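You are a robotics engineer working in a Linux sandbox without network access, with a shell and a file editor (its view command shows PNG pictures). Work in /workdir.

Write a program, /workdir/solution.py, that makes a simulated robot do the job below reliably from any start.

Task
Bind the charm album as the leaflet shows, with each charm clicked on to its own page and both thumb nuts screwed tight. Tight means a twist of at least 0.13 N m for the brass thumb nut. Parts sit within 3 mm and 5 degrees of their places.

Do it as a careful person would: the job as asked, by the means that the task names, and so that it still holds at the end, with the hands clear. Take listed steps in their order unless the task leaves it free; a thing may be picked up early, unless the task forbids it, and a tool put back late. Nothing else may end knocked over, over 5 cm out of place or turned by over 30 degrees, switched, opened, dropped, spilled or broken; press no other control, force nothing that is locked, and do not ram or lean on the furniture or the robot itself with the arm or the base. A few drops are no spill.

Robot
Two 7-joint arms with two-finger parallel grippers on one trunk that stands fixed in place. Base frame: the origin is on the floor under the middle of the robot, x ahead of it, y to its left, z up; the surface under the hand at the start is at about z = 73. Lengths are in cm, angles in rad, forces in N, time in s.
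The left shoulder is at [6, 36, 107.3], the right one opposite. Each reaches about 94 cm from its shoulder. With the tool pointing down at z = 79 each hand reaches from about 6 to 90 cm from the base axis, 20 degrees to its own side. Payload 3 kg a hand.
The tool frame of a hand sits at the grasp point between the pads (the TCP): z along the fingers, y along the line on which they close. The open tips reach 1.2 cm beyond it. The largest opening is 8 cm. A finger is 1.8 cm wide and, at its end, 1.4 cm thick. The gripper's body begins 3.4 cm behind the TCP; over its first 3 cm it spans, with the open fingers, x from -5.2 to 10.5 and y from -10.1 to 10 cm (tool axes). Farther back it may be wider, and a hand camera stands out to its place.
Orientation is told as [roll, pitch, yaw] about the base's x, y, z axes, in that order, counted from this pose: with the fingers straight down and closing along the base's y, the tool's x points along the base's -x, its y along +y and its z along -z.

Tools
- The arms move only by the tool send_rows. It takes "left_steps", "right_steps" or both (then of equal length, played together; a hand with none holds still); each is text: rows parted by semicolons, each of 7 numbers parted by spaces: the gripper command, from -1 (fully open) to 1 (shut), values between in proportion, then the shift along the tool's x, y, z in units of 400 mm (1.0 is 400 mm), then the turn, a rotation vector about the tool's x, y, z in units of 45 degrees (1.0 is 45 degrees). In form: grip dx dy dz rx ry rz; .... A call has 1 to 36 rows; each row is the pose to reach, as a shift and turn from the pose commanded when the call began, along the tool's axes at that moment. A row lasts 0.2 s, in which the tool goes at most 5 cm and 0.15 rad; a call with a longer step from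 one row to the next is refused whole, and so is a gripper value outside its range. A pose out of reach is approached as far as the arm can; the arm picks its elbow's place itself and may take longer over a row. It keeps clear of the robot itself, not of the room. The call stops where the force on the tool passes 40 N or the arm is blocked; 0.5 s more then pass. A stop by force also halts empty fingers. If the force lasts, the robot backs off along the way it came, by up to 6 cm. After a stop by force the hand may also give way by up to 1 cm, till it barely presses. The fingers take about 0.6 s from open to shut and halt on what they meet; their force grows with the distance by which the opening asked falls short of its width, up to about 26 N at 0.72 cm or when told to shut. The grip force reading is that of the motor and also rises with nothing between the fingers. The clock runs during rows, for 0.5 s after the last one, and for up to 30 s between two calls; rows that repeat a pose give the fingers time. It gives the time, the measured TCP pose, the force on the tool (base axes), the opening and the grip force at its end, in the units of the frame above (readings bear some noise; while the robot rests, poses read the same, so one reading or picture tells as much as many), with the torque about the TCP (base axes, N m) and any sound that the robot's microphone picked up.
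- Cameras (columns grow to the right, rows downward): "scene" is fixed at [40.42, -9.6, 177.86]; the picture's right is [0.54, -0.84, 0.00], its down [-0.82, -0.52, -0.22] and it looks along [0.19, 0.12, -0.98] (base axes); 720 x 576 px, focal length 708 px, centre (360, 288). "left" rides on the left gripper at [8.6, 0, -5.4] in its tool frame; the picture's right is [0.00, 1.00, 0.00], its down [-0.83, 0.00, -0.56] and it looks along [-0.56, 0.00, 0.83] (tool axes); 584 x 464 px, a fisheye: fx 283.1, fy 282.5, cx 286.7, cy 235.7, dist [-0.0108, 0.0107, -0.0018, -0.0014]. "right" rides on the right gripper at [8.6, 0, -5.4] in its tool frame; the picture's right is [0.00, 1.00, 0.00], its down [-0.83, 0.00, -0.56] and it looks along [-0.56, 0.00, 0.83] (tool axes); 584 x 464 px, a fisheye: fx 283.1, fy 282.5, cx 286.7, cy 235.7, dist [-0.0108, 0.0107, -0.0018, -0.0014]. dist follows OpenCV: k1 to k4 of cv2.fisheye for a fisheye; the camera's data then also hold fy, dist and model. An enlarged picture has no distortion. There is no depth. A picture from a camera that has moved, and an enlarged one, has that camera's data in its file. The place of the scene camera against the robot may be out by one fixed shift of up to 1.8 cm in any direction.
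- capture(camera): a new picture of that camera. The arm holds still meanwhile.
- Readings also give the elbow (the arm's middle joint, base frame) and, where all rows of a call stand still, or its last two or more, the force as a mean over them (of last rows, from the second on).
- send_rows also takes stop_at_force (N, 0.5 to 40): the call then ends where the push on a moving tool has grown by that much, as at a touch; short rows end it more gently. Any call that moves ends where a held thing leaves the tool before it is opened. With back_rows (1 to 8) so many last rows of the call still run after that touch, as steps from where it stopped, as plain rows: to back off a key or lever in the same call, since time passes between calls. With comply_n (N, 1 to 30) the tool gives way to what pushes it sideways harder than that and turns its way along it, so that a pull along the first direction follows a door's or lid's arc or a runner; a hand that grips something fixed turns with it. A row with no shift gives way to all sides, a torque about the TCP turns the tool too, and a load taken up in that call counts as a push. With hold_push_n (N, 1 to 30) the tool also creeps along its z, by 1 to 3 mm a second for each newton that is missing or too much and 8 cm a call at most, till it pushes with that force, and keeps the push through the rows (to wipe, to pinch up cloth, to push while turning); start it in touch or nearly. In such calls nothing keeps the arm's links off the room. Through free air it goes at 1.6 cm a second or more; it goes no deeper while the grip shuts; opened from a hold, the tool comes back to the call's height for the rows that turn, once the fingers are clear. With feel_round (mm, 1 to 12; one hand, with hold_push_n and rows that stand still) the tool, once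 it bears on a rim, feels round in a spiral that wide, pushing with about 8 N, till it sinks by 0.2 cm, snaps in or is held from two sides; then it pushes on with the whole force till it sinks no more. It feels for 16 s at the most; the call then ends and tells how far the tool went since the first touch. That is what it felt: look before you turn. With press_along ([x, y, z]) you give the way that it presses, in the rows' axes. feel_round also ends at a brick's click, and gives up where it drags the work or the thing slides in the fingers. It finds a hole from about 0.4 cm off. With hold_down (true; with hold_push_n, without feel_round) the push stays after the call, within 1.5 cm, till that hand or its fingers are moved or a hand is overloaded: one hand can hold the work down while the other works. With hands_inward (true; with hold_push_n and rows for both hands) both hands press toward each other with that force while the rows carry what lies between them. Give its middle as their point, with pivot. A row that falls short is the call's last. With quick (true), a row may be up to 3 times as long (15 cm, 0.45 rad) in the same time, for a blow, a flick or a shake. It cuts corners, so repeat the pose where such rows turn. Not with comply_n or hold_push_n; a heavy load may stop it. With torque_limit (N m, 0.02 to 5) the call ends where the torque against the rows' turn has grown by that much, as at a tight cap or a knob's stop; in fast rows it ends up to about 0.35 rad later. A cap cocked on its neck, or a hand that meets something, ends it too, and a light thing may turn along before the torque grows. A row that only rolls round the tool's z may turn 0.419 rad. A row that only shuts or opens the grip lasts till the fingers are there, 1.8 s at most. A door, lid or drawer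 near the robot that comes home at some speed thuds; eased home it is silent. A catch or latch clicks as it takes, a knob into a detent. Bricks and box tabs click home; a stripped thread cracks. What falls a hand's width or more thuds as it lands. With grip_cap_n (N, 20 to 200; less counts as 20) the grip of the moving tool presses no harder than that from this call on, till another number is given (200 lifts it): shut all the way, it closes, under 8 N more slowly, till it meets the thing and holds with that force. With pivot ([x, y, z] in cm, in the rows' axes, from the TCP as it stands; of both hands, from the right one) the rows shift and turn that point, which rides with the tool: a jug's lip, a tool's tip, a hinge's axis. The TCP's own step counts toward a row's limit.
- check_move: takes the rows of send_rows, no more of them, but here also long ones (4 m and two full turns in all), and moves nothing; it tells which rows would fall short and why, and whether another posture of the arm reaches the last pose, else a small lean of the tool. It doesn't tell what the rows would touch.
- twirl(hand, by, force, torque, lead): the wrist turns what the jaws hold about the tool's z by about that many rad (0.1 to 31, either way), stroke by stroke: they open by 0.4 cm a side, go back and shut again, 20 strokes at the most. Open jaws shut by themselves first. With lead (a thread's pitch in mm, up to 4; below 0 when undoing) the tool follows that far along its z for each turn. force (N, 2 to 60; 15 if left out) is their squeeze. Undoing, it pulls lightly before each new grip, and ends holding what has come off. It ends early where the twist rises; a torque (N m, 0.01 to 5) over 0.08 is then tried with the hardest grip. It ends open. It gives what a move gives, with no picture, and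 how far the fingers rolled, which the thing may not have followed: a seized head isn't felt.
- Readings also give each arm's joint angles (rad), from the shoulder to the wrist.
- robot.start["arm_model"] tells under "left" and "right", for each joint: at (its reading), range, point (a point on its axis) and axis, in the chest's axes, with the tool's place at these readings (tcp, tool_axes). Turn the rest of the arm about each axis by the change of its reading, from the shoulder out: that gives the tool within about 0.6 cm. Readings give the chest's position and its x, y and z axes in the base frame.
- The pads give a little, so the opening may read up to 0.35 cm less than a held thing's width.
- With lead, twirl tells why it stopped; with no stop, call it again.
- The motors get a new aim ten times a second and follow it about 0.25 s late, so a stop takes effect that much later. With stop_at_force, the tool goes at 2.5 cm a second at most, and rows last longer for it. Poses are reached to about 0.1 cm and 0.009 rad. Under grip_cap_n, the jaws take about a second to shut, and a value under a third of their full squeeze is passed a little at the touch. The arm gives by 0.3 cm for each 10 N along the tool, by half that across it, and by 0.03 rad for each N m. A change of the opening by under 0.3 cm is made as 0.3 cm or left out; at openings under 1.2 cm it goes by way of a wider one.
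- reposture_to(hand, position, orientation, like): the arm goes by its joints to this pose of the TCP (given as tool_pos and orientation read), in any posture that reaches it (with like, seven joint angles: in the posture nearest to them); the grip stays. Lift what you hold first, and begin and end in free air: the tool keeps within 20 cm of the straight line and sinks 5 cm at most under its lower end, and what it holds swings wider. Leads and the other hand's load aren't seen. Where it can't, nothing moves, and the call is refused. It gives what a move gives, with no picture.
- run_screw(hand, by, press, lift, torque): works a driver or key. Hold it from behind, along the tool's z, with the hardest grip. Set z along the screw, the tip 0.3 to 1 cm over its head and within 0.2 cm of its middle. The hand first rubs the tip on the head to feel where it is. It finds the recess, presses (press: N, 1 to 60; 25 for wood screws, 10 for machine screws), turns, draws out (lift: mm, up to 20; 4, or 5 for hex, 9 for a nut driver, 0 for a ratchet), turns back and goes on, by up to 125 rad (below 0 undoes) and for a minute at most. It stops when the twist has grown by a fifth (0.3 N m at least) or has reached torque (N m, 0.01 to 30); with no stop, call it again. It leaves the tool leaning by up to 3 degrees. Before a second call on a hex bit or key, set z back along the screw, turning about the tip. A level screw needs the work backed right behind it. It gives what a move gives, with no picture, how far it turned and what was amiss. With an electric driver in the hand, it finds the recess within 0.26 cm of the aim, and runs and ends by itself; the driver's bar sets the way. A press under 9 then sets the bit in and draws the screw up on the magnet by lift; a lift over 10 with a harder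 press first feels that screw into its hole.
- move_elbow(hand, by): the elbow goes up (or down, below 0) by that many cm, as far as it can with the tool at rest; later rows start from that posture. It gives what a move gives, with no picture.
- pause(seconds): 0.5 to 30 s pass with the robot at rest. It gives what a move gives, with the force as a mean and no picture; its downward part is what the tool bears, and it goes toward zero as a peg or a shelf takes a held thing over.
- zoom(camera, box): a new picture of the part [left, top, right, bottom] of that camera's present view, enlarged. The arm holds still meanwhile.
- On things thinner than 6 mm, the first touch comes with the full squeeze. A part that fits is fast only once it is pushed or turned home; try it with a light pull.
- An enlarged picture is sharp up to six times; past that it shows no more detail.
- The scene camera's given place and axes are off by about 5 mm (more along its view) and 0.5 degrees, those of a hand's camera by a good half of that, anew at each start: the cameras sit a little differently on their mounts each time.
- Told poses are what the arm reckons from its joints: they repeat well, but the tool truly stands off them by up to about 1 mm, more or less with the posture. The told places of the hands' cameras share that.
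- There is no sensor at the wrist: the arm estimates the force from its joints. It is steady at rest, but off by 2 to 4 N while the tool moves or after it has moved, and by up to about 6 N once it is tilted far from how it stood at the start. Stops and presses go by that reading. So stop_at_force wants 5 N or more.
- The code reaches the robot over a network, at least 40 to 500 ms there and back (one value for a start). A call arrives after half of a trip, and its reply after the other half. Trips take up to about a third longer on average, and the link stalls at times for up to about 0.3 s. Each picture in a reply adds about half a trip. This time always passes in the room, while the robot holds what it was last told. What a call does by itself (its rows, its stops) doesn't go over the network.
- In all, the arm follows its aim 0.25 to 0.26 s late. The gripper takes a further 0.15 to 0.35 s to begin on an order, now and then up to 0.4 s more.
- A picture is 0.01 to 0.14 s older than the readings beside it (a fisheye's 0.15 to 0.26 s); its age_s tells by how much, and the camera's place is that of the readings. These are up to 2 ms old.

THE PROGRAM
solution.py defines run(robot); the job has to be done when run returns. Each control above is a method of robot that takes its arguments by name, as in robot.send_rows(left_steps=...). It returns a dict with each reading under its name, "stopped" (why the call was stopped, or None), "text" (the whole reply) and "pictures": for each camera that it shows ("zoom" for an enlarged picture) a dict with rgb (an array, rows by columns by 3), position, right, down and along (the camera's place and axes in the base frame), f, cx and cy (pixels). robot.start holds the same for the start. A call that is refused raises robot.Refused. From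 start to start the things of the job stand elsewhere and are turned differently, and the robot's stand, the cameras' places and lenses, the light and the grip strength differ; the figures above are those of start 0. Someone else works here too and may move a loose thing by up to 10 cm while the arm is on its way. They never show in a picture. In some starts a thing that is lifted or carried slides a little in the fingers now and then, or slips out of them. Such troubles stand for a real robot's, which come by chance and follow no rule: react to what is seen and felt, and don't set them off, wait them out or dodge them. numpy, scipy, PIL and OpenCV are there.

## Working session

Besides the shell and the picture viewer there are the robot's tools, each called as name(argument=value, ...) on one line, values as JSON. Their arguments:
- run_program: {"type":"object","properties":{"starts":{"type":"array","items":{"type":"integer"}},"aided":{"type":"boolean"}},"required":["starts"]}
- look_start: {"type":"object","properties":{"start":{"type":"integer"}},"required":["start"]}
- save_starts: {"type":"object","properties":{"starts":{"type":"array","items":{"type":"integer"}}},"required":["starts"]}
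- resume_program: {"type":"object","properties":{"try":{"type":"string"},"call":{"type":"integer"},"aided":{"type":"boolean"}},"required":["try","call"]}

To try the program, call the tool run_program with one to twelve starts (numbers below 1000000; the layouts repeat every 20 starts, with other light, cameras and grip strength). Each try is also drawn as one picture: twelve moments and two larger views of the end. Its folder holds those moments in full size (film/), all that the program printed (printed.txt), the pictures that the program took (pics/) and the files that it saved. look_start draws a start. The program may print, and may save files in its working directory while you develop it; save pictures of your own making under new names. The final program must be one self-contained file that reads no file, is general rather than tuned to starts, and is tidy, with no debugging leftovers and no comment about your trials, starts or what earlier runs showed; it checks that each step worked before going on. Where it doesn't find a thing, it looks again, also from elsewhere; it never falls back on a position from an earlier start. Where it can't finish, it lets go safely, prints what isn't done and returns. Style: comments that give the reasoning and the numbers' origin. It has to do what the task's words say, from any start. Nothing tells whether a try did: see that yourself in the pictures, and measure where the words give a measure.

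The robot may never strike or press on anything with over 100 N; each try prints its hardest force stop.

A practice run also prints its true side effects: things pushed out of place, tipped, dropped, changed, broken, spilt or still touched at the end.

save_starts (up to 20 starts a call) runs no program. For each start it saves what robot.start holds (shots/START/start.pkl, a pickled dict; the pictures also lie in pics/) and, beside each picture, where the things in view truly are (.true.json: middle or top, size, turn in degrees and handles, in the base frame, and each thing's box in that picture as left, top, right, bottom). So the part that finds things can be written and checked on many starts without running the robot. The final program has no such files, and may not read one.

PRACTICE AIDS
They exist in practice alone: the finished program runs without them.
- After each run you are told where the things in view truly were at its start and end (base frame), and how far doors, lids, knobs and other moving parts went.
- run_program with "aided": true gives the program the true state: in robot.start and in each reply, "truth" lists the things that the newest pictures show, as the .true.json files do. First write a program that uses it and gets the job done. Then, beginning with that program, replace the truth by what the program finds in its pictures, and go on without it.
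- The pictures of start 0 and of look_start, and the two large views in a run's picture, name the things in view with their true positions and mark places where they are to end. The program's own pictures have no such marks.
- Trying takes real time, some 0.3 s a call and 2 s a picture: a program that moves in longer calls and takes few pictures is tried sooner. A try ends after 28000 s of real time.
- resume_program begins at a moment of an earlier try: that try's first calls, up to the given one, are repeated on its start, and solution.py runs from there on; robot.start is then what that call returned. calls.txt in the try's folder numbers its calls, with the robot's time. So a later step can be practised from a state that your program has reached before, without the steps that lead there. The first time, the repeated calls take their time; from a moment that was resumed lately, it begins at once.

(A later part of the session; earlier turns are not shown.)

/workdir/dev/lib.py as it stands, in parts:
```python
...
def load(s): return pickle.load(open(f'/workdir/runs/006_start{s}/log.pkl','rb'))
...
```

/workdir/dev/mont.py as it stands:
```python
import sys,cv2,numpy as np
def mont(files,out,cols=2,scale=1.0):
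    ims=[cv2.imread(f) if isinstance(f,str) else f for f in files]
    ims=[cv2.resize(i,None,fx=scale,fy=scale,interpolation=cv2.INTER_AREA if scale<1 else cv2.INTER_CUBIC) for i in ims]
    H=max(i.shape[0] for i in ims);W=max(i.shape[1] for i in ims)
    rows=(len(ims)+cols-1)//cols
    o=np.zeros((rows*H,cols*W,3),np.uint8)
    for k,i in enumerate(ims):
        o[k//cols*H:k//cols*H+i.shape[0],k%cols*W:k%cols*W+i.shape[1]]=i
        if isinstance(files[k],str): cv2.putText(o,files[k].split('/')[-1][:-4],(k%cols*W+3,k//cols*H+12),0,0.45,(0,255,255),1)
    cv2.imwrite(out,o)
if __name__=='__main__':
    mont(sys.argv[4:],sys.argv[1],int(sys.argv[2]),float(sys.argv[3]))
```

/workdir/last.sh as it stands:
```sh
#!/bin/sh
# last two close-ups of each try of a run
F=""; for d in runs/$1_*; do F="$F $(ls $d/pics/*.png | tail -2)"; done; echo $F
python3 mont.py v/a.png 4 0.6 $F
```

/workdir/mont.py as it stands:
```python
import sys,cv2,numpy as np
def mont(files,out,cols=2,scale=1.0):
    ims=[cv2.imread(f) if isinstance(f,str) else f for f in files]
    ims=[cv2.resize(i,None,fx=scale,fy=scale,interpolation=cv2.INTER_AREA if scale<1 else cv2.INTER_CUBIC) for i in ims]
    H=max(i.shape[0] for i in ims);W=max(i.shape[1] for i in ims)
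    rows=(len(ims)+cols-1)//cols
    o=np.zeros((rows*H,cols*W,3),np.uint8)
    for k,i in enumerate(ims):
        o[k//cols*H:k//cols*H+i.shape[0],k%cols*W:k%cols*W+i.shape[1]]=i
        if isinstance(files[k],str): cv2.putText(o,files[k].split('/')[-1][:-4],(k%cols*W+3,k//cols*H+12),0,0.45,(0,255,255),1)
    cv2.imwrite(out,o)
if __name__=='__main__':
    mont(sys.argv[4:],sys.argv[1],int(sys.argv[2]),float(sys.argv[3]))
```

run_program(starts=[8276,8297,8319,8334])

```text
start 8276: the program ran to its end; ended at 1108 s after 388 calls; force stops 0; side effects: none; picture: runs/047_start8276/film.png
truly, at the start (base frame, cm): spine strip middle [51.4, 24.6, 74.5], turned 175.0 degrees; blue tag page middle [74.0, -28.0, 75.5], turned -90.0 degrees; spine strip middle [50.3, -12.8, 74.5], turned 25.0 degrees; yellow tag page middle [64.5, 12.0, 75.5], turned -90.0 degrees; spine strip middle [48.0, 10.1, 74.3], turned 49.0 degrees; green tag page middle [55.0, -28.0, 75.5], turned -90.0 degrees; spine strip middle [67.0, 26.4, 74.5], turned -108.0 degrees; pink tag page middle [74.0, 12.0, 75.5], turned -90.0 degrees; spine strip middle [52.8, -2.3, 74.5], turned 84.0 degrees; black album cover middle [64.5, -28.0, 75.5], turned -90.0 degrees; gold ring charm middle [78.0, 5.3, 74.5], turned -97.0 degrees; purple flower charm middle [60.4, -28.4, 74.5], turned -100.0 degrees; white hexagon charm middle [73.9, 29.0, 74.5], turned 52.0 degrees; teal sun charm middle [69.3, 16.0, 74.5], turned 29.0 degrees; red cog charm middle [74.2, -8.6, 74.5], turned -65.0 degrees; brass thumb nut middle [50.3, -37.3, 74.6], turned -28.0 degrees
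truly, at the end (base frame, cm): spine strip middle [66.0, -2.6, 76.2], turned 90.0 degrees; blue tag page middle [66.0, -7.9, 76.0], turned -90.0 degrees; spine strip middle [66.0, -2.7, 75.1], turned 89.0 degrees; yellow tag page middle [66.0, -7.9, 77.1], turned -90.0 degrees; spine strip middle [66.0, -2.7, 79.5], turned 89.0 degrees; green tag page middle [65.9, -7.9, 78.2], turned -91.0 degrees; spine strip middle [66.0, -2.7, 77.3], turned -91.0 degrees; pink tag page middle [66.0, -8.0, 79.2], turned -91.0 degrees; spine strip middle [66.0, -2.7, 78.4], turned 89.0 degrees; black album cover middle [66.0, -8.0, 80.4], turned -91.0 degrees; gold ring charm middle [66.0, -10.3, 76.2], turned -129.0 degrees; purple flower charm middle [66.0, -10.3, 77.3], turned -91.0 degrees; white hexagon charm middle [65.9, -10.3, 78.4], turned 29.0 degrees; teal sun charm middle [65.9, -10.4, 79.5], turned 28.0 degrees; red cog charm middle [65.9, -10.4, 80.7], turned -53.0 degrees; brass thumb nut middle [64.0, -2.7, 80.8], turned -48.0 degrees
The blue page is on its strip, and the gold ring has clicked on to it.
The yellow page is on its strip, and the purple flower has clicked on to it.
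The green page is on its strip, and the white hexagon has clicked on to it.
The pink page is on its strip, and the teal sun has clicked on to it.
The black page is on its strip, and the red cog has clicked on to it.
A thumb nut is down on the album and bears 0.14 N m.
A thumb nut is down on the album and bears 0.14 N m.
The album is bound and both nuts are tight.

start 8297: the program ran to its end; ended at 1126 s after 417 calls; force stops 0; side effects: none; picture: runs/047_start8297/film.png
truly, at the start (base frame, cm): spine strip middle [42.8, 21.9, 74.3], turned -77.0 degrees; blue tag page middle [69.0, -28.0, 75.5], turned -90.0 degrees; spine strip middle [47.6, 14.5, 74.5], turned -53.0 degrees; yellow tag page middle [59.5, 12.0, 75.5], turned -90.0 degrees; spine strip middle [52.0, 1.7, 74.5], turned -141.0 degrees; green tag page middle [50.0, -28.0, 75.5], turned -90.0 degrees; spine strip middle [57.1, 30.5, 74.5], turned 141.0 degrees; pink tag page middle [69.0, 12.0, 75.5], turned -90.0 degrees; spine strip middle [50.5, 21.9, 74.5], turned 147.0 degrees; black album cover middle [59.5, -28.0, 75.5], turned -90.0 degrees; gold ring charm middle [64.6, 16.6, 74.5], turned 179.0 degrees; purple flower charm middle [49.9, -46.8, 74.5], turned -146.0 degrees; white hexagon charm middle [59.9, 1.3, 74.5], turned 13.0 degrees; teal sun charm middle [72.3, 20.0, 74.5], turned -139.0 degrees; red cog charm middle [64.7, -27.2, 74.5], turned 148.0 degrees; brass thumb nut middle [67.8, -5.0, 74.6], turned -79.0 degrees
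truly, at the end (base frame, cm): spine strip middle [61.0, -2.7, 79.5], turned -90.0 degrees; blue tag page middle [61.1, -8.0, 76.0], turned -89.0 degrees; spine strip middle [61.0, -2.7, 76.2], turned -90.0 degrees; yellow tag page middle [61.0, -8.0, 77.1], turned -90.0 degrees; spine strip middle [61.0, -2.7, 78.4], turned -90.0 degrees; green tag page middle [61.0, -8.0, 78.2], turned -90.0 degrees; spine strip middle [61.0, -2.7, 75.1], turned 91.0 degrees; pink tag page middle [61.0, -8.0, 79.2], turned -90.0 degrees; spine strip middle [61.0, -2.7, 77.3], turned 90.0 degrees; black album cover middle [61.1, -8.0, 80.4], turned -90.0 degrees; gold ring charm middle [61.2, -10.4, 76.2], turned 136.0 degrees; purple flower charm middle [61.0, -10.4, 77.3], turned -150.0 degrees; white hexagon charm middle [61.0, -10.4, 78.4], turned 30.0 degrees; teal sun charm middle [61.0, -10.4, 79.5], turned -151.0 degrees; red cog charm middle [61.1, -10.4, 80.7], turned 162.0 degrees; brass thumb nut middle [59.1, -2.7, 80.8], turned -156.0 degrees
The blue page is on its strip, and the gold ring has clicked on to it.
The yellow page is on its strip, and the purple flower has clicked on to it.
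The green page is on its strip, and the white hexagon has clicked on to it.
The pink page is on its strip, and the teal sun has clicked on to it.
Trying again: the red cog has to be taken anew to go on the album.
The black page is on its strip, and the red cog has clicked on to it.
A thumb nut is down on the album and bears 0.14 N m.
A thumb nut is down on the album and bears 0.14 N m.
The album is bound and both nuts are tight.

start 8319: the program ran to its end; ended at 1109 s after 423 calls; force stops 0; side effects: none; picture: runs/047_start8319/film.png
truly, at the start (base frame, cm): spine strip middle [57.3, 26.4, 74.5], turned -112.0 degrees; blue tag page middle [74.0, -18.0, 75.5], turned -90.0 degrees; spine strip middle [49.1, 27.5, 74.5], turned -106.0 degrees; yellow tag page middle [64.5, 22.0, 75.5], turned -90.0 degrees; spine strip middle [56.1, 40.9, 74.5], turned 93.0 degrees; green tag page middle [55.0, -18.0, 75.5], turned -90.0 degrees; spine strip middle [47.5, 10.3, 74.2], turned 132.0 degrees; pink tag page middle [74.0, 22.0, 75.5], turned -90.0 degrees; spine strip middle [66.3, 37.0, 74.5], turned -112.0 degrees; black album cover middle [64.5, -18.0, 75.5], turned -90.0 degrees; gold ring charm middle [56.0, 30.8, 74.5], turned 175.0 degrees; purple flower charm middle [49.6, -29.3, 74.5], turned -175.0 degrees; white hexagon charm middle [52.3, 35.8, 74.5], turned 98.0 degrees; teal sun charm middle [75.9, 35.2, 74.5], turned 138.0 degrees; red cog charm middle [65.0, -9.8, 74.5], turned 28.0 degrees; brass thumb nut middle [71.5, -0.8, 74.6], turned 84.0 degrees
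truly, at the end (base frame, cm): spine strip middle [66.0, 7.3, 78.4], turned -90.0 degrees; blue tag page middle [66.1, 2.0, 76.0], turned -89.0 degrees; spine strip middle [66.0, 7.3, 76.2], turned -89.0 degrees; yellow tag page middle [66.1, 2.0, 77.1], turned -89.0 degrees; spine strip middle [66.0, 7.3, 75.1], turned 91.0 degrees; green tag page middle [66.1, 2.0, 78.2], turned -89.0 degrees; spine strip middle [66.1, 7.3, 79.5], turned 90.0 degrees; pink tag page middle [66.2, 2.0, 79.2], turned -89.0 degrees; spine strip middle [66.0, 7.3, 77.3], turned -89.0 degrees; black album cover middle [66.1, 2.0, 80.4], turned -89.0 degrees; gold ring charm middle [66.1, -0.4, 76.2], turned 177.0 degrees; purple flower charm middle [66.1, -0.4, 77.3], turned -149.0 degrees; white hexagon charm middle [66.2, -0.4, 78.4], turned 90.0 degrees; teal sun charm middle [66.2, -0.4, 79.5], turned 119.0 degrees; red cog charm middle [66.2, -0.4, 80.7], turned 20.0 degrees; brass thumb nut middle [64.0, 7.3, 80.8], turned 69.0 degrees
The blue page is on its strip, and the gold ring has clicked on to it.
The yellow page is on its strip, and the purple flower has clicked on to it.
The green page is on its strip, and the white hexagon has clicked on to it.
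Trying again: the teal sun is not in the left hand as it should be.
The pink page is on its strip, and the teal sun has clicked on to it.
The black page is on its strip, and the red cog has clicked on to it.
A thumb nut is down on the album and bears 0.14 N m.
A thumb nut is down on the album and bears 0.14 N m.
The album is bound and both nuts are tight.

start 8334: the program ran to its end; ended at 1081 s after 395 calls; force stops 0; side effects: none; picture: runs/047_start8334/film.png
truly, at the start (base frame, cm): spine strip middle [72.1, 32.7, 74.2], turned -60.0 degrees; blue tag page middle [74.0, -28.0, 75.5], turned -90.0 degrees; spine strip middle [55.4, 32.9, 74.2], turned -126.0 degrees; yellow tag page middle [64.5, 12.0, 75.5], turned -90.0 degrees; spine strip middle [49.8, -2.6, 74.5], turned 97.0 degrees; green tag page middle [55.0, -28.0, 75.5], turned -90.0 degrees; spine strip middle [62.5, 1.2, 74.5], turned 91.0 degrees; pink tag page middle [74.0, 12.0, 75.5], turned -90.0 degrees; spine strip middle [48.0, -21.4, 74.3], turned 151.0 degrees; black album cover middle [64.5, -28.0, 75.5], turned -90.0 degrees; gold ring charm middle [74.4, 25.1, 74.5], turned -26.0 degrees; purple flower charm middle [73.0, -37.4, 74.5], turned 72.0 degrees; white hexagon charm middle [49.7, 2.8, 74.5], turned 87.0 degrees; teal sun charm middle [68.9, 19.3, 74.5], turned -156.0 degrees; red cog charm middle [73.0, -46.4, 74.5], turned 137.0 degrees; brass thumb nut middle [77.5, -14.7, 74.6], turned 39.0 degrees
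truly, at the end (base frame, cm): spine strip middle [66.0, -2.7, 79.5], turned -90.0 degrees; blue tag page middle [66.1, -7.9, 76.0], turned -89.0 degrees; spine strip middle [66.0, -2.7, 78.4], turned -90.0 degrees; yellow tag page middle [66.1, -7.9, 77.1], turned -89.0 degrees; spine strip middle [66.0, -2.6, 76.2], turned 91.0 degrees; green tag page middle [66.0, -8.0, 78.2], turned -90.0 degrees; spine strip middle [66.0, -2.6, 75.1], turned 90.0 degrees; pink tag page middle [66.0, -8.0, 79.2], turned -90.0 degrees; spine strip middle [66.0, -2.7, 77.3], turned -89.0 degrees; black album cover middle [66.0, -8.0, 80.4], turned -90.0 degrees; gold ring charm middle [66.1, -10.3, 76.2], turned -11.0 degrees; purple flower charm middle [66.1, -10.3, 77.3], turned 90.0 degrees; white hexagon charm middle [66.1, -10.4, 78.4], turned 90.0 degrees; teal sun charm middle [66.0, -10.4, 79.5], turned -150.0 degrees; red cog charm middle [66.0, -10.4, 80.7], turned 128.0 degrees; brass thumb nut middle [68.0, -2.6, 80.8], turned -127.0 degrees
The blue page is on its strip, and the gold ring has clicked on to it.
The yellow page is on its strip, and the purple flower has clicked on to it.
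The green page is on its strip, and the white hexagon has clicked on to it.
The pink page is on its strip, and the teal sun has clicked on to it.
The black page is on its strip, and the red cog has clicked on to it.
A thumb nut is down on the album and bears 0.14 N m.
A thumb nut is down on the album and bears 0.14 N m.
The album is bound and both nuts are tight.
```

```bash
cd /workdir; ./last.sh 047
```

```text
runs/047_start8276/pics/437_zoom.png runs/047_start8276/pics/439_zoom.png runs/047_start8297/pics/466_zoom.png runs/047_start8297/pics/468_zoom.png runs/047_start8319/pics/474_zoom.png runs/047_start8319/pics/476_zoom.png runs/047_start8334/pics/444_zoom.png runs/047_start8334/pics/446_zoom.png
```

View /workdir/v/a.png

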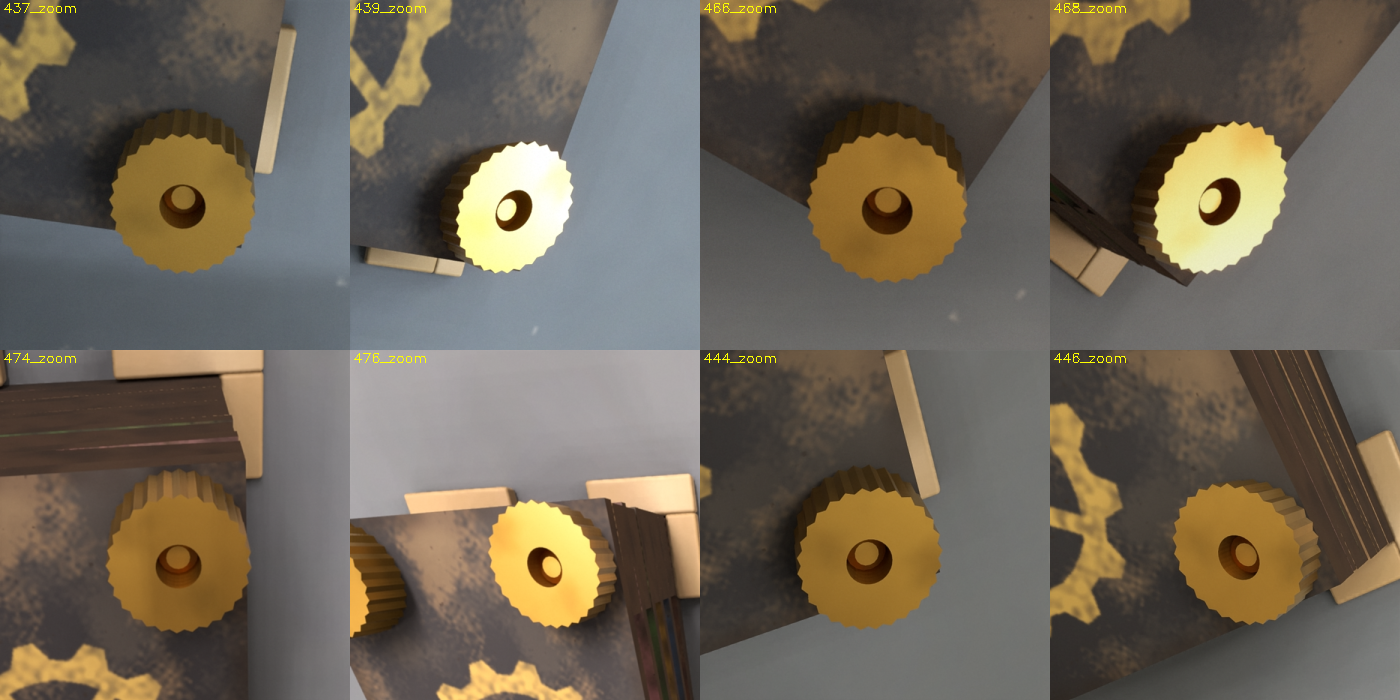

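View /workdir/runs/047_start8319/film.png

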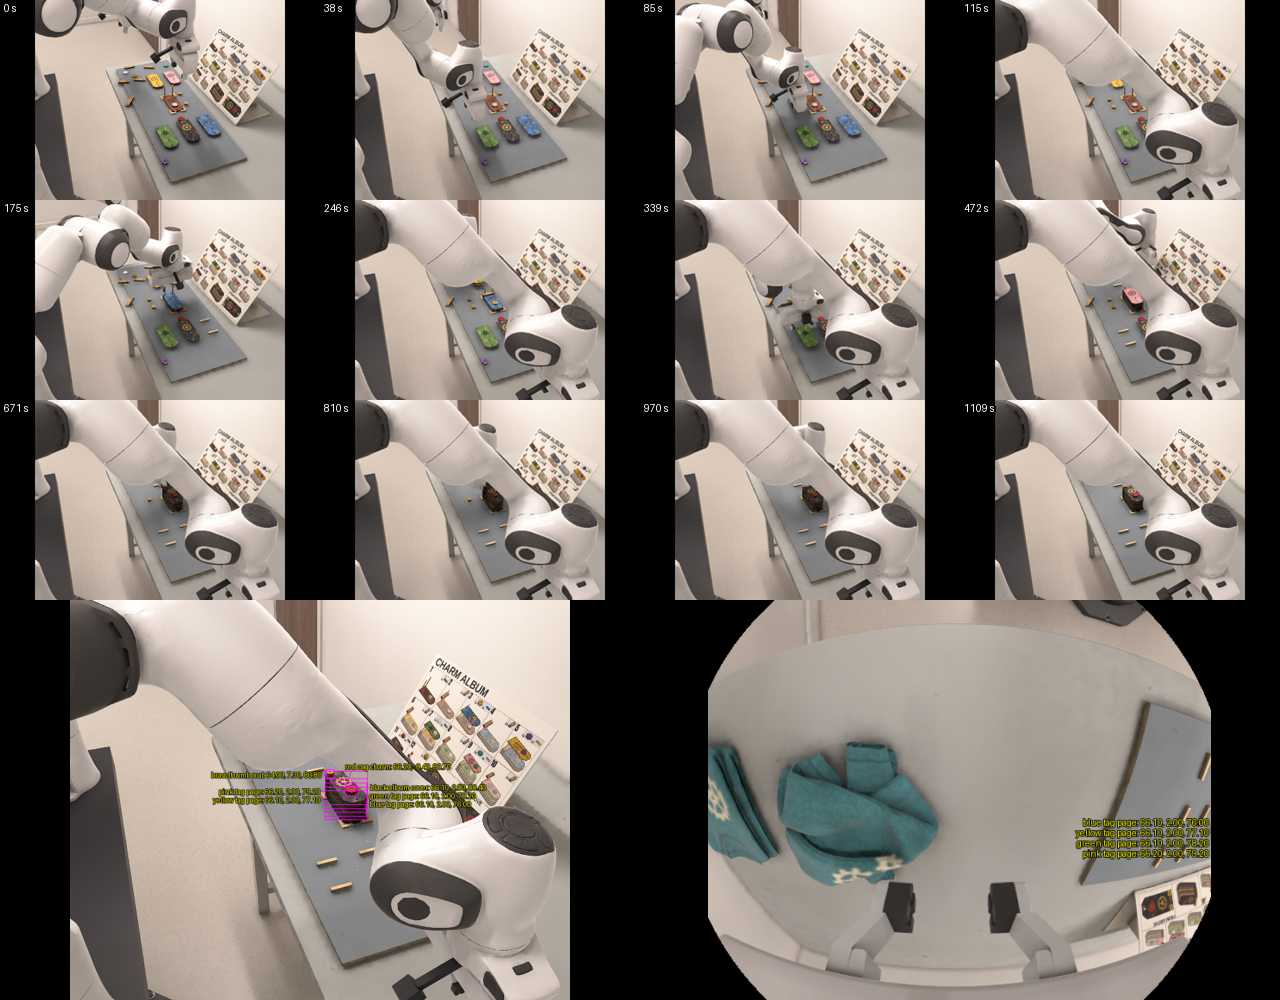

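run_program(starts=[8340,8362,8393,8418])

```text
start 8340: the program ran to its end; ended at 1175 s after 399 calls; force stops 0; side effects: none; picture: runs/048_start8340/film.png
truly, at the start (base frame, cm): spine strip middle [52.9, 19.0, 74.5], turned -169.0 degrees; blue tag page middle [74.0, -23.0, 75.5], turned -90.0 degrees; spine strip middle [50.9, 31.1, 74.5], turned 33.0 degrees; yellow tag page middle [64.5, 17.0, 75.5], turned -90.0 degrees; spine strip middle [76.4, 5.8, 74.5], turned 52.0 degrees; green tag page middle [55.0, -23.0, 75.5], turned -90.0 degrees; spine strip middle [59.5, -5.4, 74.5], turned -166.0 degrees; pink tag page middle [74.0, 17.0, 75.5], turned -90.0 degrees; spine strip middle [58.7, 27.9, 74.5], turned 136.0 degrees; black album cover middle [64.5, -23.0, 75.5], turned -90.0 degrees; gold ring charm middle [57.1, 16.7, 74.5], turned 103.0 degrees; purple flower charm middle [61.4, -12.8, 74.5], turned -148.0 degrees; white hexagon charm middle [50.9, -4.1, 74.5], turned -80.0 degrees; teal sun charm middle [47.9, 17.0, 74.1], turned 118.0 degrees; red cog charm middle [74.9, -35.3, 74.5], turned -157.0 degrees; brass thumb nut middle [57.1, -32.1, 74.6], turned 120.0 degrees
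truly, at the end (base frame, cm): spine strip middle [66.0, 2.3, 77.3], turned 90.0 degrees; blue tag page middle [66.1, -3.0, 76.0], turned -90.0 degrees; spine strip middle [66.0, 2.3, 78.4], turned -90.0 degrees; yellow tag page middle [66.0, -3.0, 77.1], turned -90.0 degrees; spine strip middle [66.0, 2.3, 79.5], turned 90.0 degrees; green tag page middle [66.0, -3.0, 78.2], turned -90.0 degrees; spine strip middle [66.1, 2.3, 75.1], turned -90.0 degrees; pink tag page middle [66.0, -3.0, 79.3], turned -91.0 degrees; spine strip middle [66.0, 2.3, 76.2], turned 89.0 degrees; black album cover middle [66.0, -3.0, 80.4], turned -91.0 degrees; gold ring charm middle [66.1, -5.4, 76.2], turned 103.0 degrees; purple flower charm middle [66.0, -5.4, 77.3], turned -150.0 degrees; white hexagon charm middle [66.0, -5.4, 78.4], turned -90.0 degrees; teal sun charm middle [65.9, -5.4, 79.5], turned 27.0 degrees; red cog charm middle [65.9, -5.4, 80.7], turned -164.0 degrees; brass thumb nut middle [68.1, 2.2, 80.8], turned 102.0 degrees
The blue page is on its strip, and the gold ring has clicked on to it.
The yellow page is on its strip, and the purple flower has clicked on to it.
The green page is on its strip, and the white hexagon has clicked on to it.
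The pink page is on its strip, and the teal sun has clicked on to it.
The black page is on its strip, and the red cog has clicked on to it.
A thumb nut is down on the album and bears 0.14 N m.
Trying again: the thumb nut is not in the right hand as it should be.
A thumb nut is down on the album and bears 0.14 N m.
The album is bound and both nuts are tight.

start 8362: the program ran to its end; ended at 1155 s after 457 calls; force stops 0; side effects: none; picture: runs/048_start8362/film.png
truly, at the start (base frame, cm): spine strip middle [68.1, 20.0, 74.5], turned -126.0 degrees; blue tag page middle [79.0, -38.0, 75.5], turned -90.0 degrees; spine strip middle [79.5, -13.0, 74.5], turned -77.0 degrees; yellow tag page middle [69.5, 2.0, 75.5], turned -90.0 degrees; spine strip middle [83.4, 17.3, 74.5], turned 86.0 degrees; green tag page middle [60.0, -38.0, 75.5], turned -90.0 degrees; spine strip middle [54.0, -2.2, 74.5], turned 179.0 degrees; pink tag page middle [79.0, 2.0, 75.5], turned -90.0 degrees; spine strip middle [54.2, -11.1, 74.5], turned -148.0 degrees; black album cover middle [69.5, -38.0, 75.5], turned -90.0 degrees; gold ring charm middle [62.6, 23.1, 74.1], turned 179.0 degrees; purple flower charm middle [52.5, -40.4, 74.2], turned 93.0 degrees; white hexagon charm middle [55.1, 17.3, 74.5], turned 171.0 degrees; teal sun charm middle [59.4, 12.8, 74.5], turned 83.0 degrees; red cog charm middle [84.2, -44.3, 74.5], turned -127.0 degrees; brass thumb nut middle [58.9, -25.2, 74.6], turned 14.0 degrees
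truly, at the end (base frame, cm): spine strip middle [71.0, -12.6, 78.4], turned -90.0 degrees; blue tag page middle [71.1, -17.9, 76.0], turned -89.0 degrees; spine strip middle [71.0, -12.6, 75.1], turned -90.0 degrees; yellow tag page middle [71.1, -17.9, 77.1], turned -89.0 degrees; spine strip middle [71.1, -12.6, 79.5], turned 90.0 degrees; green tag page middle [71.0, -18.0, 78.2], turned -90.0 degrees; spine strip middle [71.0, -12.6, 77.3], turned -90.0 degrees; pink tag page middle [71.1, -17.9, 79.2], turned -90.0 degrees; spine strip middle [71.0, -12.6, 76.2], turned -89.0 degrees; black album cover middle [71.1, -17.9, 80.4], turned -90.0 degrees; gold ring charm middle [71.1, -20.3, 76.2], turned -170.0 degrees; purple flower charm middle [71.1, -20.3, 77.3], turned 30.0 degrees; white hexagon charm middle [71.0, -20.4, 78.4], turned 150.0 degrees; teal sun charm middle [71.1, -20.3, 79.5], turned 90.0 degrees; red cog charm middle [71.1, -20.3, 80.7], turned -126.0 degrees; brass thumb nut middle [73.0, -12.7, 80.8], turned -1.0 degrees
Trying again: the gold ring has to be taken anew to go on the album.
The blue page is on its strip, and the gold ring has clicked on to it.
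Trying again: the purple flower has to be taken anew to go on the album.
The yellow page is on its strip, and the purple flower has clicked on to it.
The green page is on its strip, and the white hexagon has clicked on to it.
The pink page is on its strip, and the teal sun has clicked on to it.
The black page is on its strip, and the red cog has clicked on to it.
A thumb nut is down on the album and bears 0.14 N m.
A thumb nut is down on the album and bears 0.14 N m.
The album is bound and both nuts are tight.

start 8393: the program ran to its end; ended at 1194 s after 444 calls; force stops 0; side effects: none; picture: runs/048_start8393/film.png
truly, at the start (base frame, cm): spine strip middle [75.2, 14.4, 74.2], turned -20.0 degrees; blue tag page middle [69.0, -38.0, 75.5], turned -90.0 degrees; spine strip middle [46.5, -13.0, 74.5], turned 111.0 degrees; yellow tag page middle [59.5, 2.0, 75.5], turned -90.0 degrees; spine strip middle [52.9, 21.0, 74.5], turned 103.0 degrees; green tag page middle [50.0, -38.0, 75.5], turned -90.0 degrees; spine strip middle [70.7, -14.2, 74.5], turned 101.0 degrees; pink tag page middle [69.0, 2.0, 75.5], turned -90.0 degrees; spine strip middle [43.1, -18.6, 74.4], turned 55.0 degrees; black album cover middle [59.5, -38.0, 75.5], turned -90.0 degrees; gold ring charm middle [59.5, -7.5, 74.5], turned -60.0 degrees; purple flower charm middle [67.8, -47.6, 74.5], turned -108.0 degrees; white hexagon charm middle [42.4, 14.4, 74.1], turned -88.0 degrees; teal sun charm middle [53.0, -10.8, 74.5], turned 88.0 degrees; red cog charm middle [51.3, -22.1, 74.5], turned 54.0 degrees; brass thumb nut middle [41.3, -5.6, 73.5], turned -90.0 degrees
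truly, at the end (base frame, cm): spine strip middle [61.0, -12.6, 78.4], turned -90.0 degrees; blue tag page middle [61.0, -17.9, 76.0], turned -90.0 degrees; spine strip middle [61.0, -12.7, 77.3], turned 90.0 degrees; yellow tag page middle [61.1, -17.9, 77.1], turned -89.0 degrees; spine strip middle [61.0, -12.6, 76.2], turned 91.0 degrees; green tag page middle [61.1, -18.0, 78.2], turned -90.0 degrees; spine strip middle [61.0, -12.6, 75.1], turned 90.0 degrees; pink tag page middle [61.2, -18.0, 79.2], turned -89.0 degrees; spine strip middle [61.1, -12.7, 79.5], turned 90.0 degrees; black album cover middle [61.0, -17.9, 80.4], turned -90.0 degrees; gold ring charm middle [61.0, -20.3, 76.2], turned -71.0 degrees; purple flower charm middle [61.2, -20.3, 77.3], turned -89.0 degrees; white hexagon charm middle [61.1, -20.4, 78.4], turned -30.0 degrees; teal sun charm middle [61.2, -20.4, 79.5], turned 90.0 degrees; red cog charm middle [61.0, -20.3, 80.7], turned 54.0 degrees; brass thumb nut middle [63.0, -12.7, 80.8], turned 117.0 degrees
The blue page is on its strip, and the gold ring has clicked on to it.
The yellow page is on its strip, and the purple flower has clicked on to it.
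Trying again: the white hexagon has to be taken anew to go on the album.
The green page is on its strip, and the white hexagon has clicked on to it.
The pink page is on its strip, and the teal sun has clicked on to it.
The black page is on its strip, and the red cog has clicked on to it.
A thumb nut is down on the album and bears 0.14 N m.
Trying again: the thumb nut had to be turned over.
A thumb nut is down on the album and bears 0.14 N m.
The album is bound and both nuts are tight.

start 8418: the program ran to its end; ended at 1181 s after 466 calls; force stops 0; side effects: none; picture: runs/048_start8418/film.png
truly, at the start (base frame, cm): spine strip middle [42.6, 11.2, 74.5], turned -50.0 degrees; blue tag page middle [64.0, -18.0, 75.5], turned -90.0 degrees; spine strip middle [65.3, 12.3, 74.5], turned 92.0 degrees; yellow tag page middle [54.5, 22.0, 75.5], turned -90.0 degrees; spine strip middle [64.0, 3.7, 74.5], turned 175.0 degrees; green tag page middle [45.0, -18.0, 75.5], turned -90.0 degrees; spine strip middle [40.3, 32.5, 74.5], turned -90.0 degrees; pink tag page middle [64.0, 22.0, 75.5], turned -90.0 degrees; spine strip middle [45.9, 20.1, 74.5], turned -7.0 degrees; black album cover middle [54.5, -18.0, 75.5], turned -90.0 degrees; gold ring charm middle [40.9, 22.2, 74.5], turned -52.0 degrees; purple flower charm middle [56.6, -26.0, 74.5], turned 12.0 degrees; white hexagon charm middle [54.9, 41.0, 74.5], turned 176.0 degrees; teal sun charm middle [69.4, 28.4, 74.5], turned -99.0 degrees; red cog charm middle [47.7, -0.4, 74.5], turned -14.0 degrees; brass thumb nut middle [67.6, -1.2, 74.6], turned -97.0 degrees
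truly, at the end (base frame, cm): spine strip middle [56.0, 7.2, 76.2], turned -89.0 degrees; blue tag page middle [56.1, 1.9, 76.0], turned -89.0 degrees; spine strip middle [56.0, 7.2, 79.5], turned 89.0 degrees; yellow tag page middle [56.1, 1.9, 77.1], turned -89.0 degrees; spine strip middle [56.0, 7.2, 75.1], turned 91.0 degrees; green tag page middle [56.0, 2.0, 78.2], turned -90.0 degrees; spine strip middle [56.1, 7.3, 77.3], turned -90.0 degrees; pink tag page middle [56.0, 1.9, 79.2], turned -90.0 degrees; spine strip middle [56.0, 7.2, 78.4], turned -91.0 degrees; black album cover middle [56.0, 1.9, 80.4], turned -91.0 degrees; gold ring charm middle [56.2, -0.5, 76.2], turned -51.0 degrees; purple flower charm middle [56.2, -0.5, 77.3], turned 29.0 degrees; white hexagon charm middle [56.1, -0.4, 78.4], turned 150.0 degrees; teal sun charm middle [56.0, -0.5, 79.5], turned -90.0 degrees; red cog charm middle [55.9, -0.5, 80.7], turned -19.0 degrees; brass thumb nut middle [54.0, 7.2, 80.8], turned -127.0 degrees
The blue page is on its strip, and the gold ring has clicked on to it.
The yellow page is on its strip, and the purple flower has clicked on to it.
Trying again: the green page is not in the right hand as it should be.
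The green page is on its strip, and the white hexagon has clicked on to it.
Trying again: the teal sun is not in the left hand as it should be.
The pink page is on its strip, and the teal sun has clicked on to it.
The black page is on its strip, and the red cog has clicked on to it.
A thumb nut is down on the album and bears 0.14 N m.
A thumb nut is down on the album and bears 0.14 N m.
The album is bound and both nuts are tight.
```

```bash
cd /workdir; ./last.sh 048 >/dev/null; md5sum solution.py dev/final_047.py runs/048_start8340/solution.py; grep -n "open(\|pickle\|debug\|imwrite\|imread" solution.py | head; grep -n -i "trial\|start [0-9]\|earlier run\|practice" solution.py | head; head -30 solution.py; wc -l solution.py; for r in 047_start8319 048_start8340 048_start8418; do echo == $r; grep -v "send_rows$\|zoom$\|twirl$\|capture$" runs/$r/calls.txt | head; done
```

```text
ebf3023be2c64ec198ecc48da7492ff9  solution.py
ebf3023be2c64ec198ecc48da7492ff9  dev/final_047.py
ebf3023be2c64ec198ecc48da7492ff9  runs/048_start8340/solution.py
"""Binds the charm album: five leaves of a spine strip, a page and its charm, then two thumb nuts.

The hands' cameras are calibrated first. Parts are found by their colour and measured by fitting their edges;
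grasps and ways are planned on a height map of the bench. Each part is measured again in the fingers and
checked on its seat, a charm also by its click and a nut by its twist. Lengths are in cm throughout.
"""

import re
from collections import namedtuple
from contextlib import suppress
from copy import copy
from functools import lru_cache
from itertools import islice, product

import cv2
import numpy as np
from numpy.linalg import inv, norm
from scipy.optimize import least_squares
from scipy.spatial.transform import Rotation

UP = np.array([0.0, 0.0, 1.0])


class Trouble(Exception):
    """A step did not work; the text says which and how."""


# --------------------------------------------------------------------------- poses (4 x 4, cm)

def pose(position=(0, 0, 0), rotation=None):
2259 solution.py
== 047_start8319
== 048_start8340
== 048_start8418
174 297.9 s reposture_to
```

View /workdir/v/a.png

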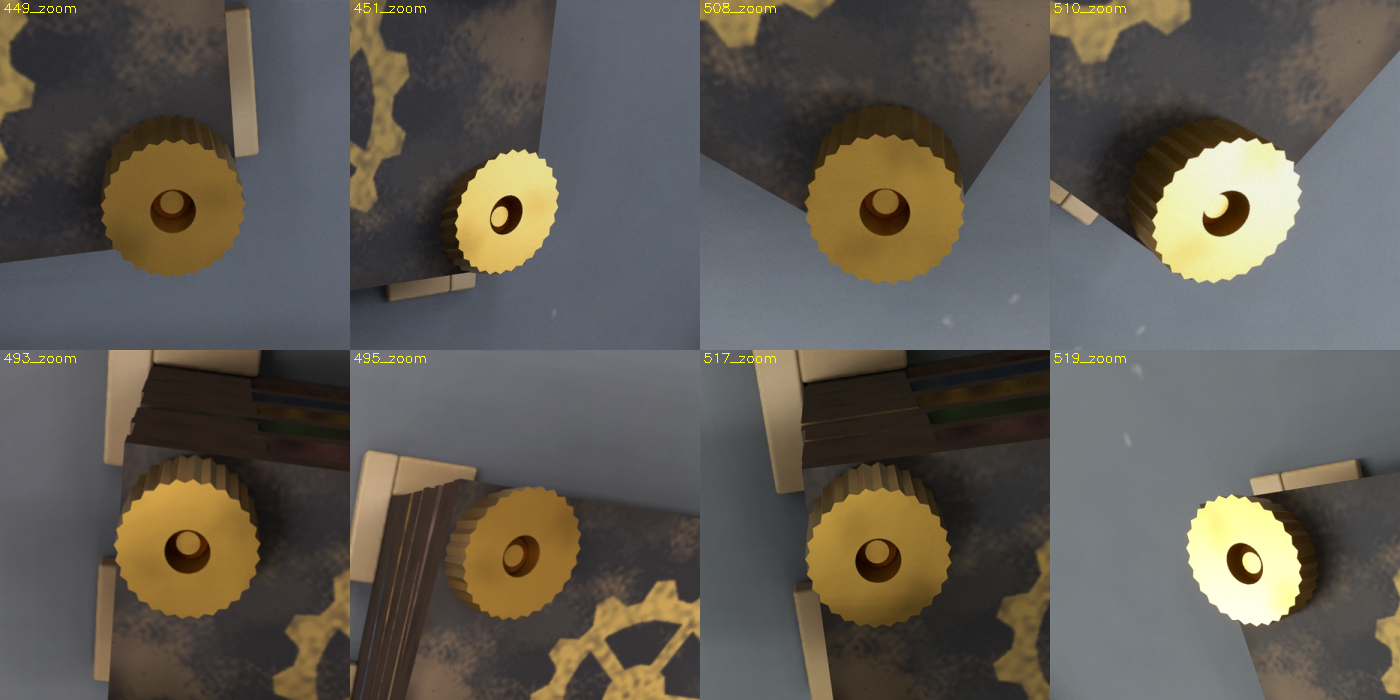

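```bash
cd /workdir; python3 - <<'EOF'
import glob,json,mont
F=[]
for r in ('047_start8319','048_start8340','048_start8418'):
    fs=sorted(glob.glob(f'runs/{r}/pics/*_zoom.png')); z=[json.load(open(f[:-3]+'json'))['position'][2] for f in fs]
    hi=[i for i in range(25,len(fs)) if z[i]>108 and z[i-1]<108]
    print(r,[fs[i][-12:] for i in hi])
    for i in hi: F+=[fs[i-2],fs[i-1],fs[i],fs[i+2],fs[i+4]]
mont.mont(F,'v/a.png',5,0.5)
EOF
```

```text
047_start8319 ['300_zoom.png']
048_start8340 ['403_zoom.png']
048_start8418 ['164_zoom.png', '238_zoom.png', '352_zoom.png']
```

View /workdir/v/a.png

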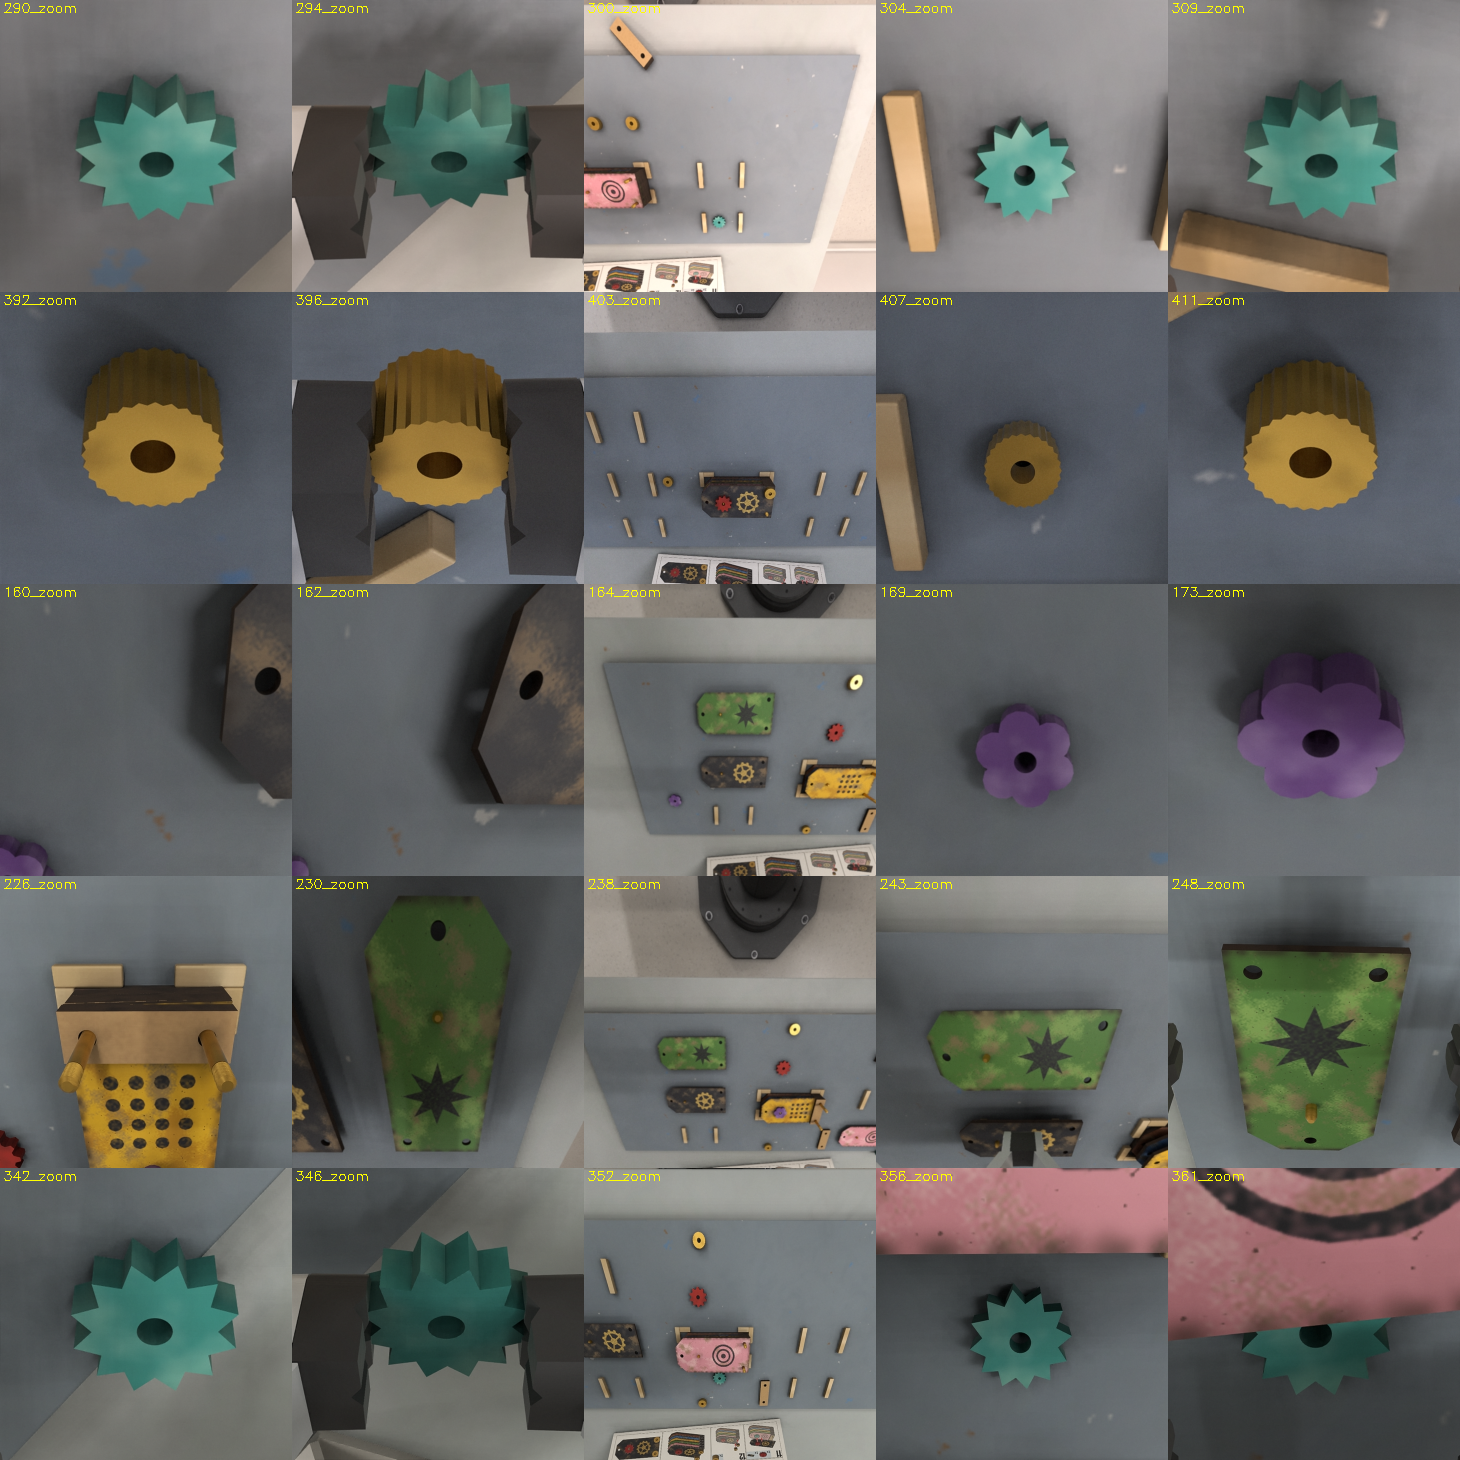

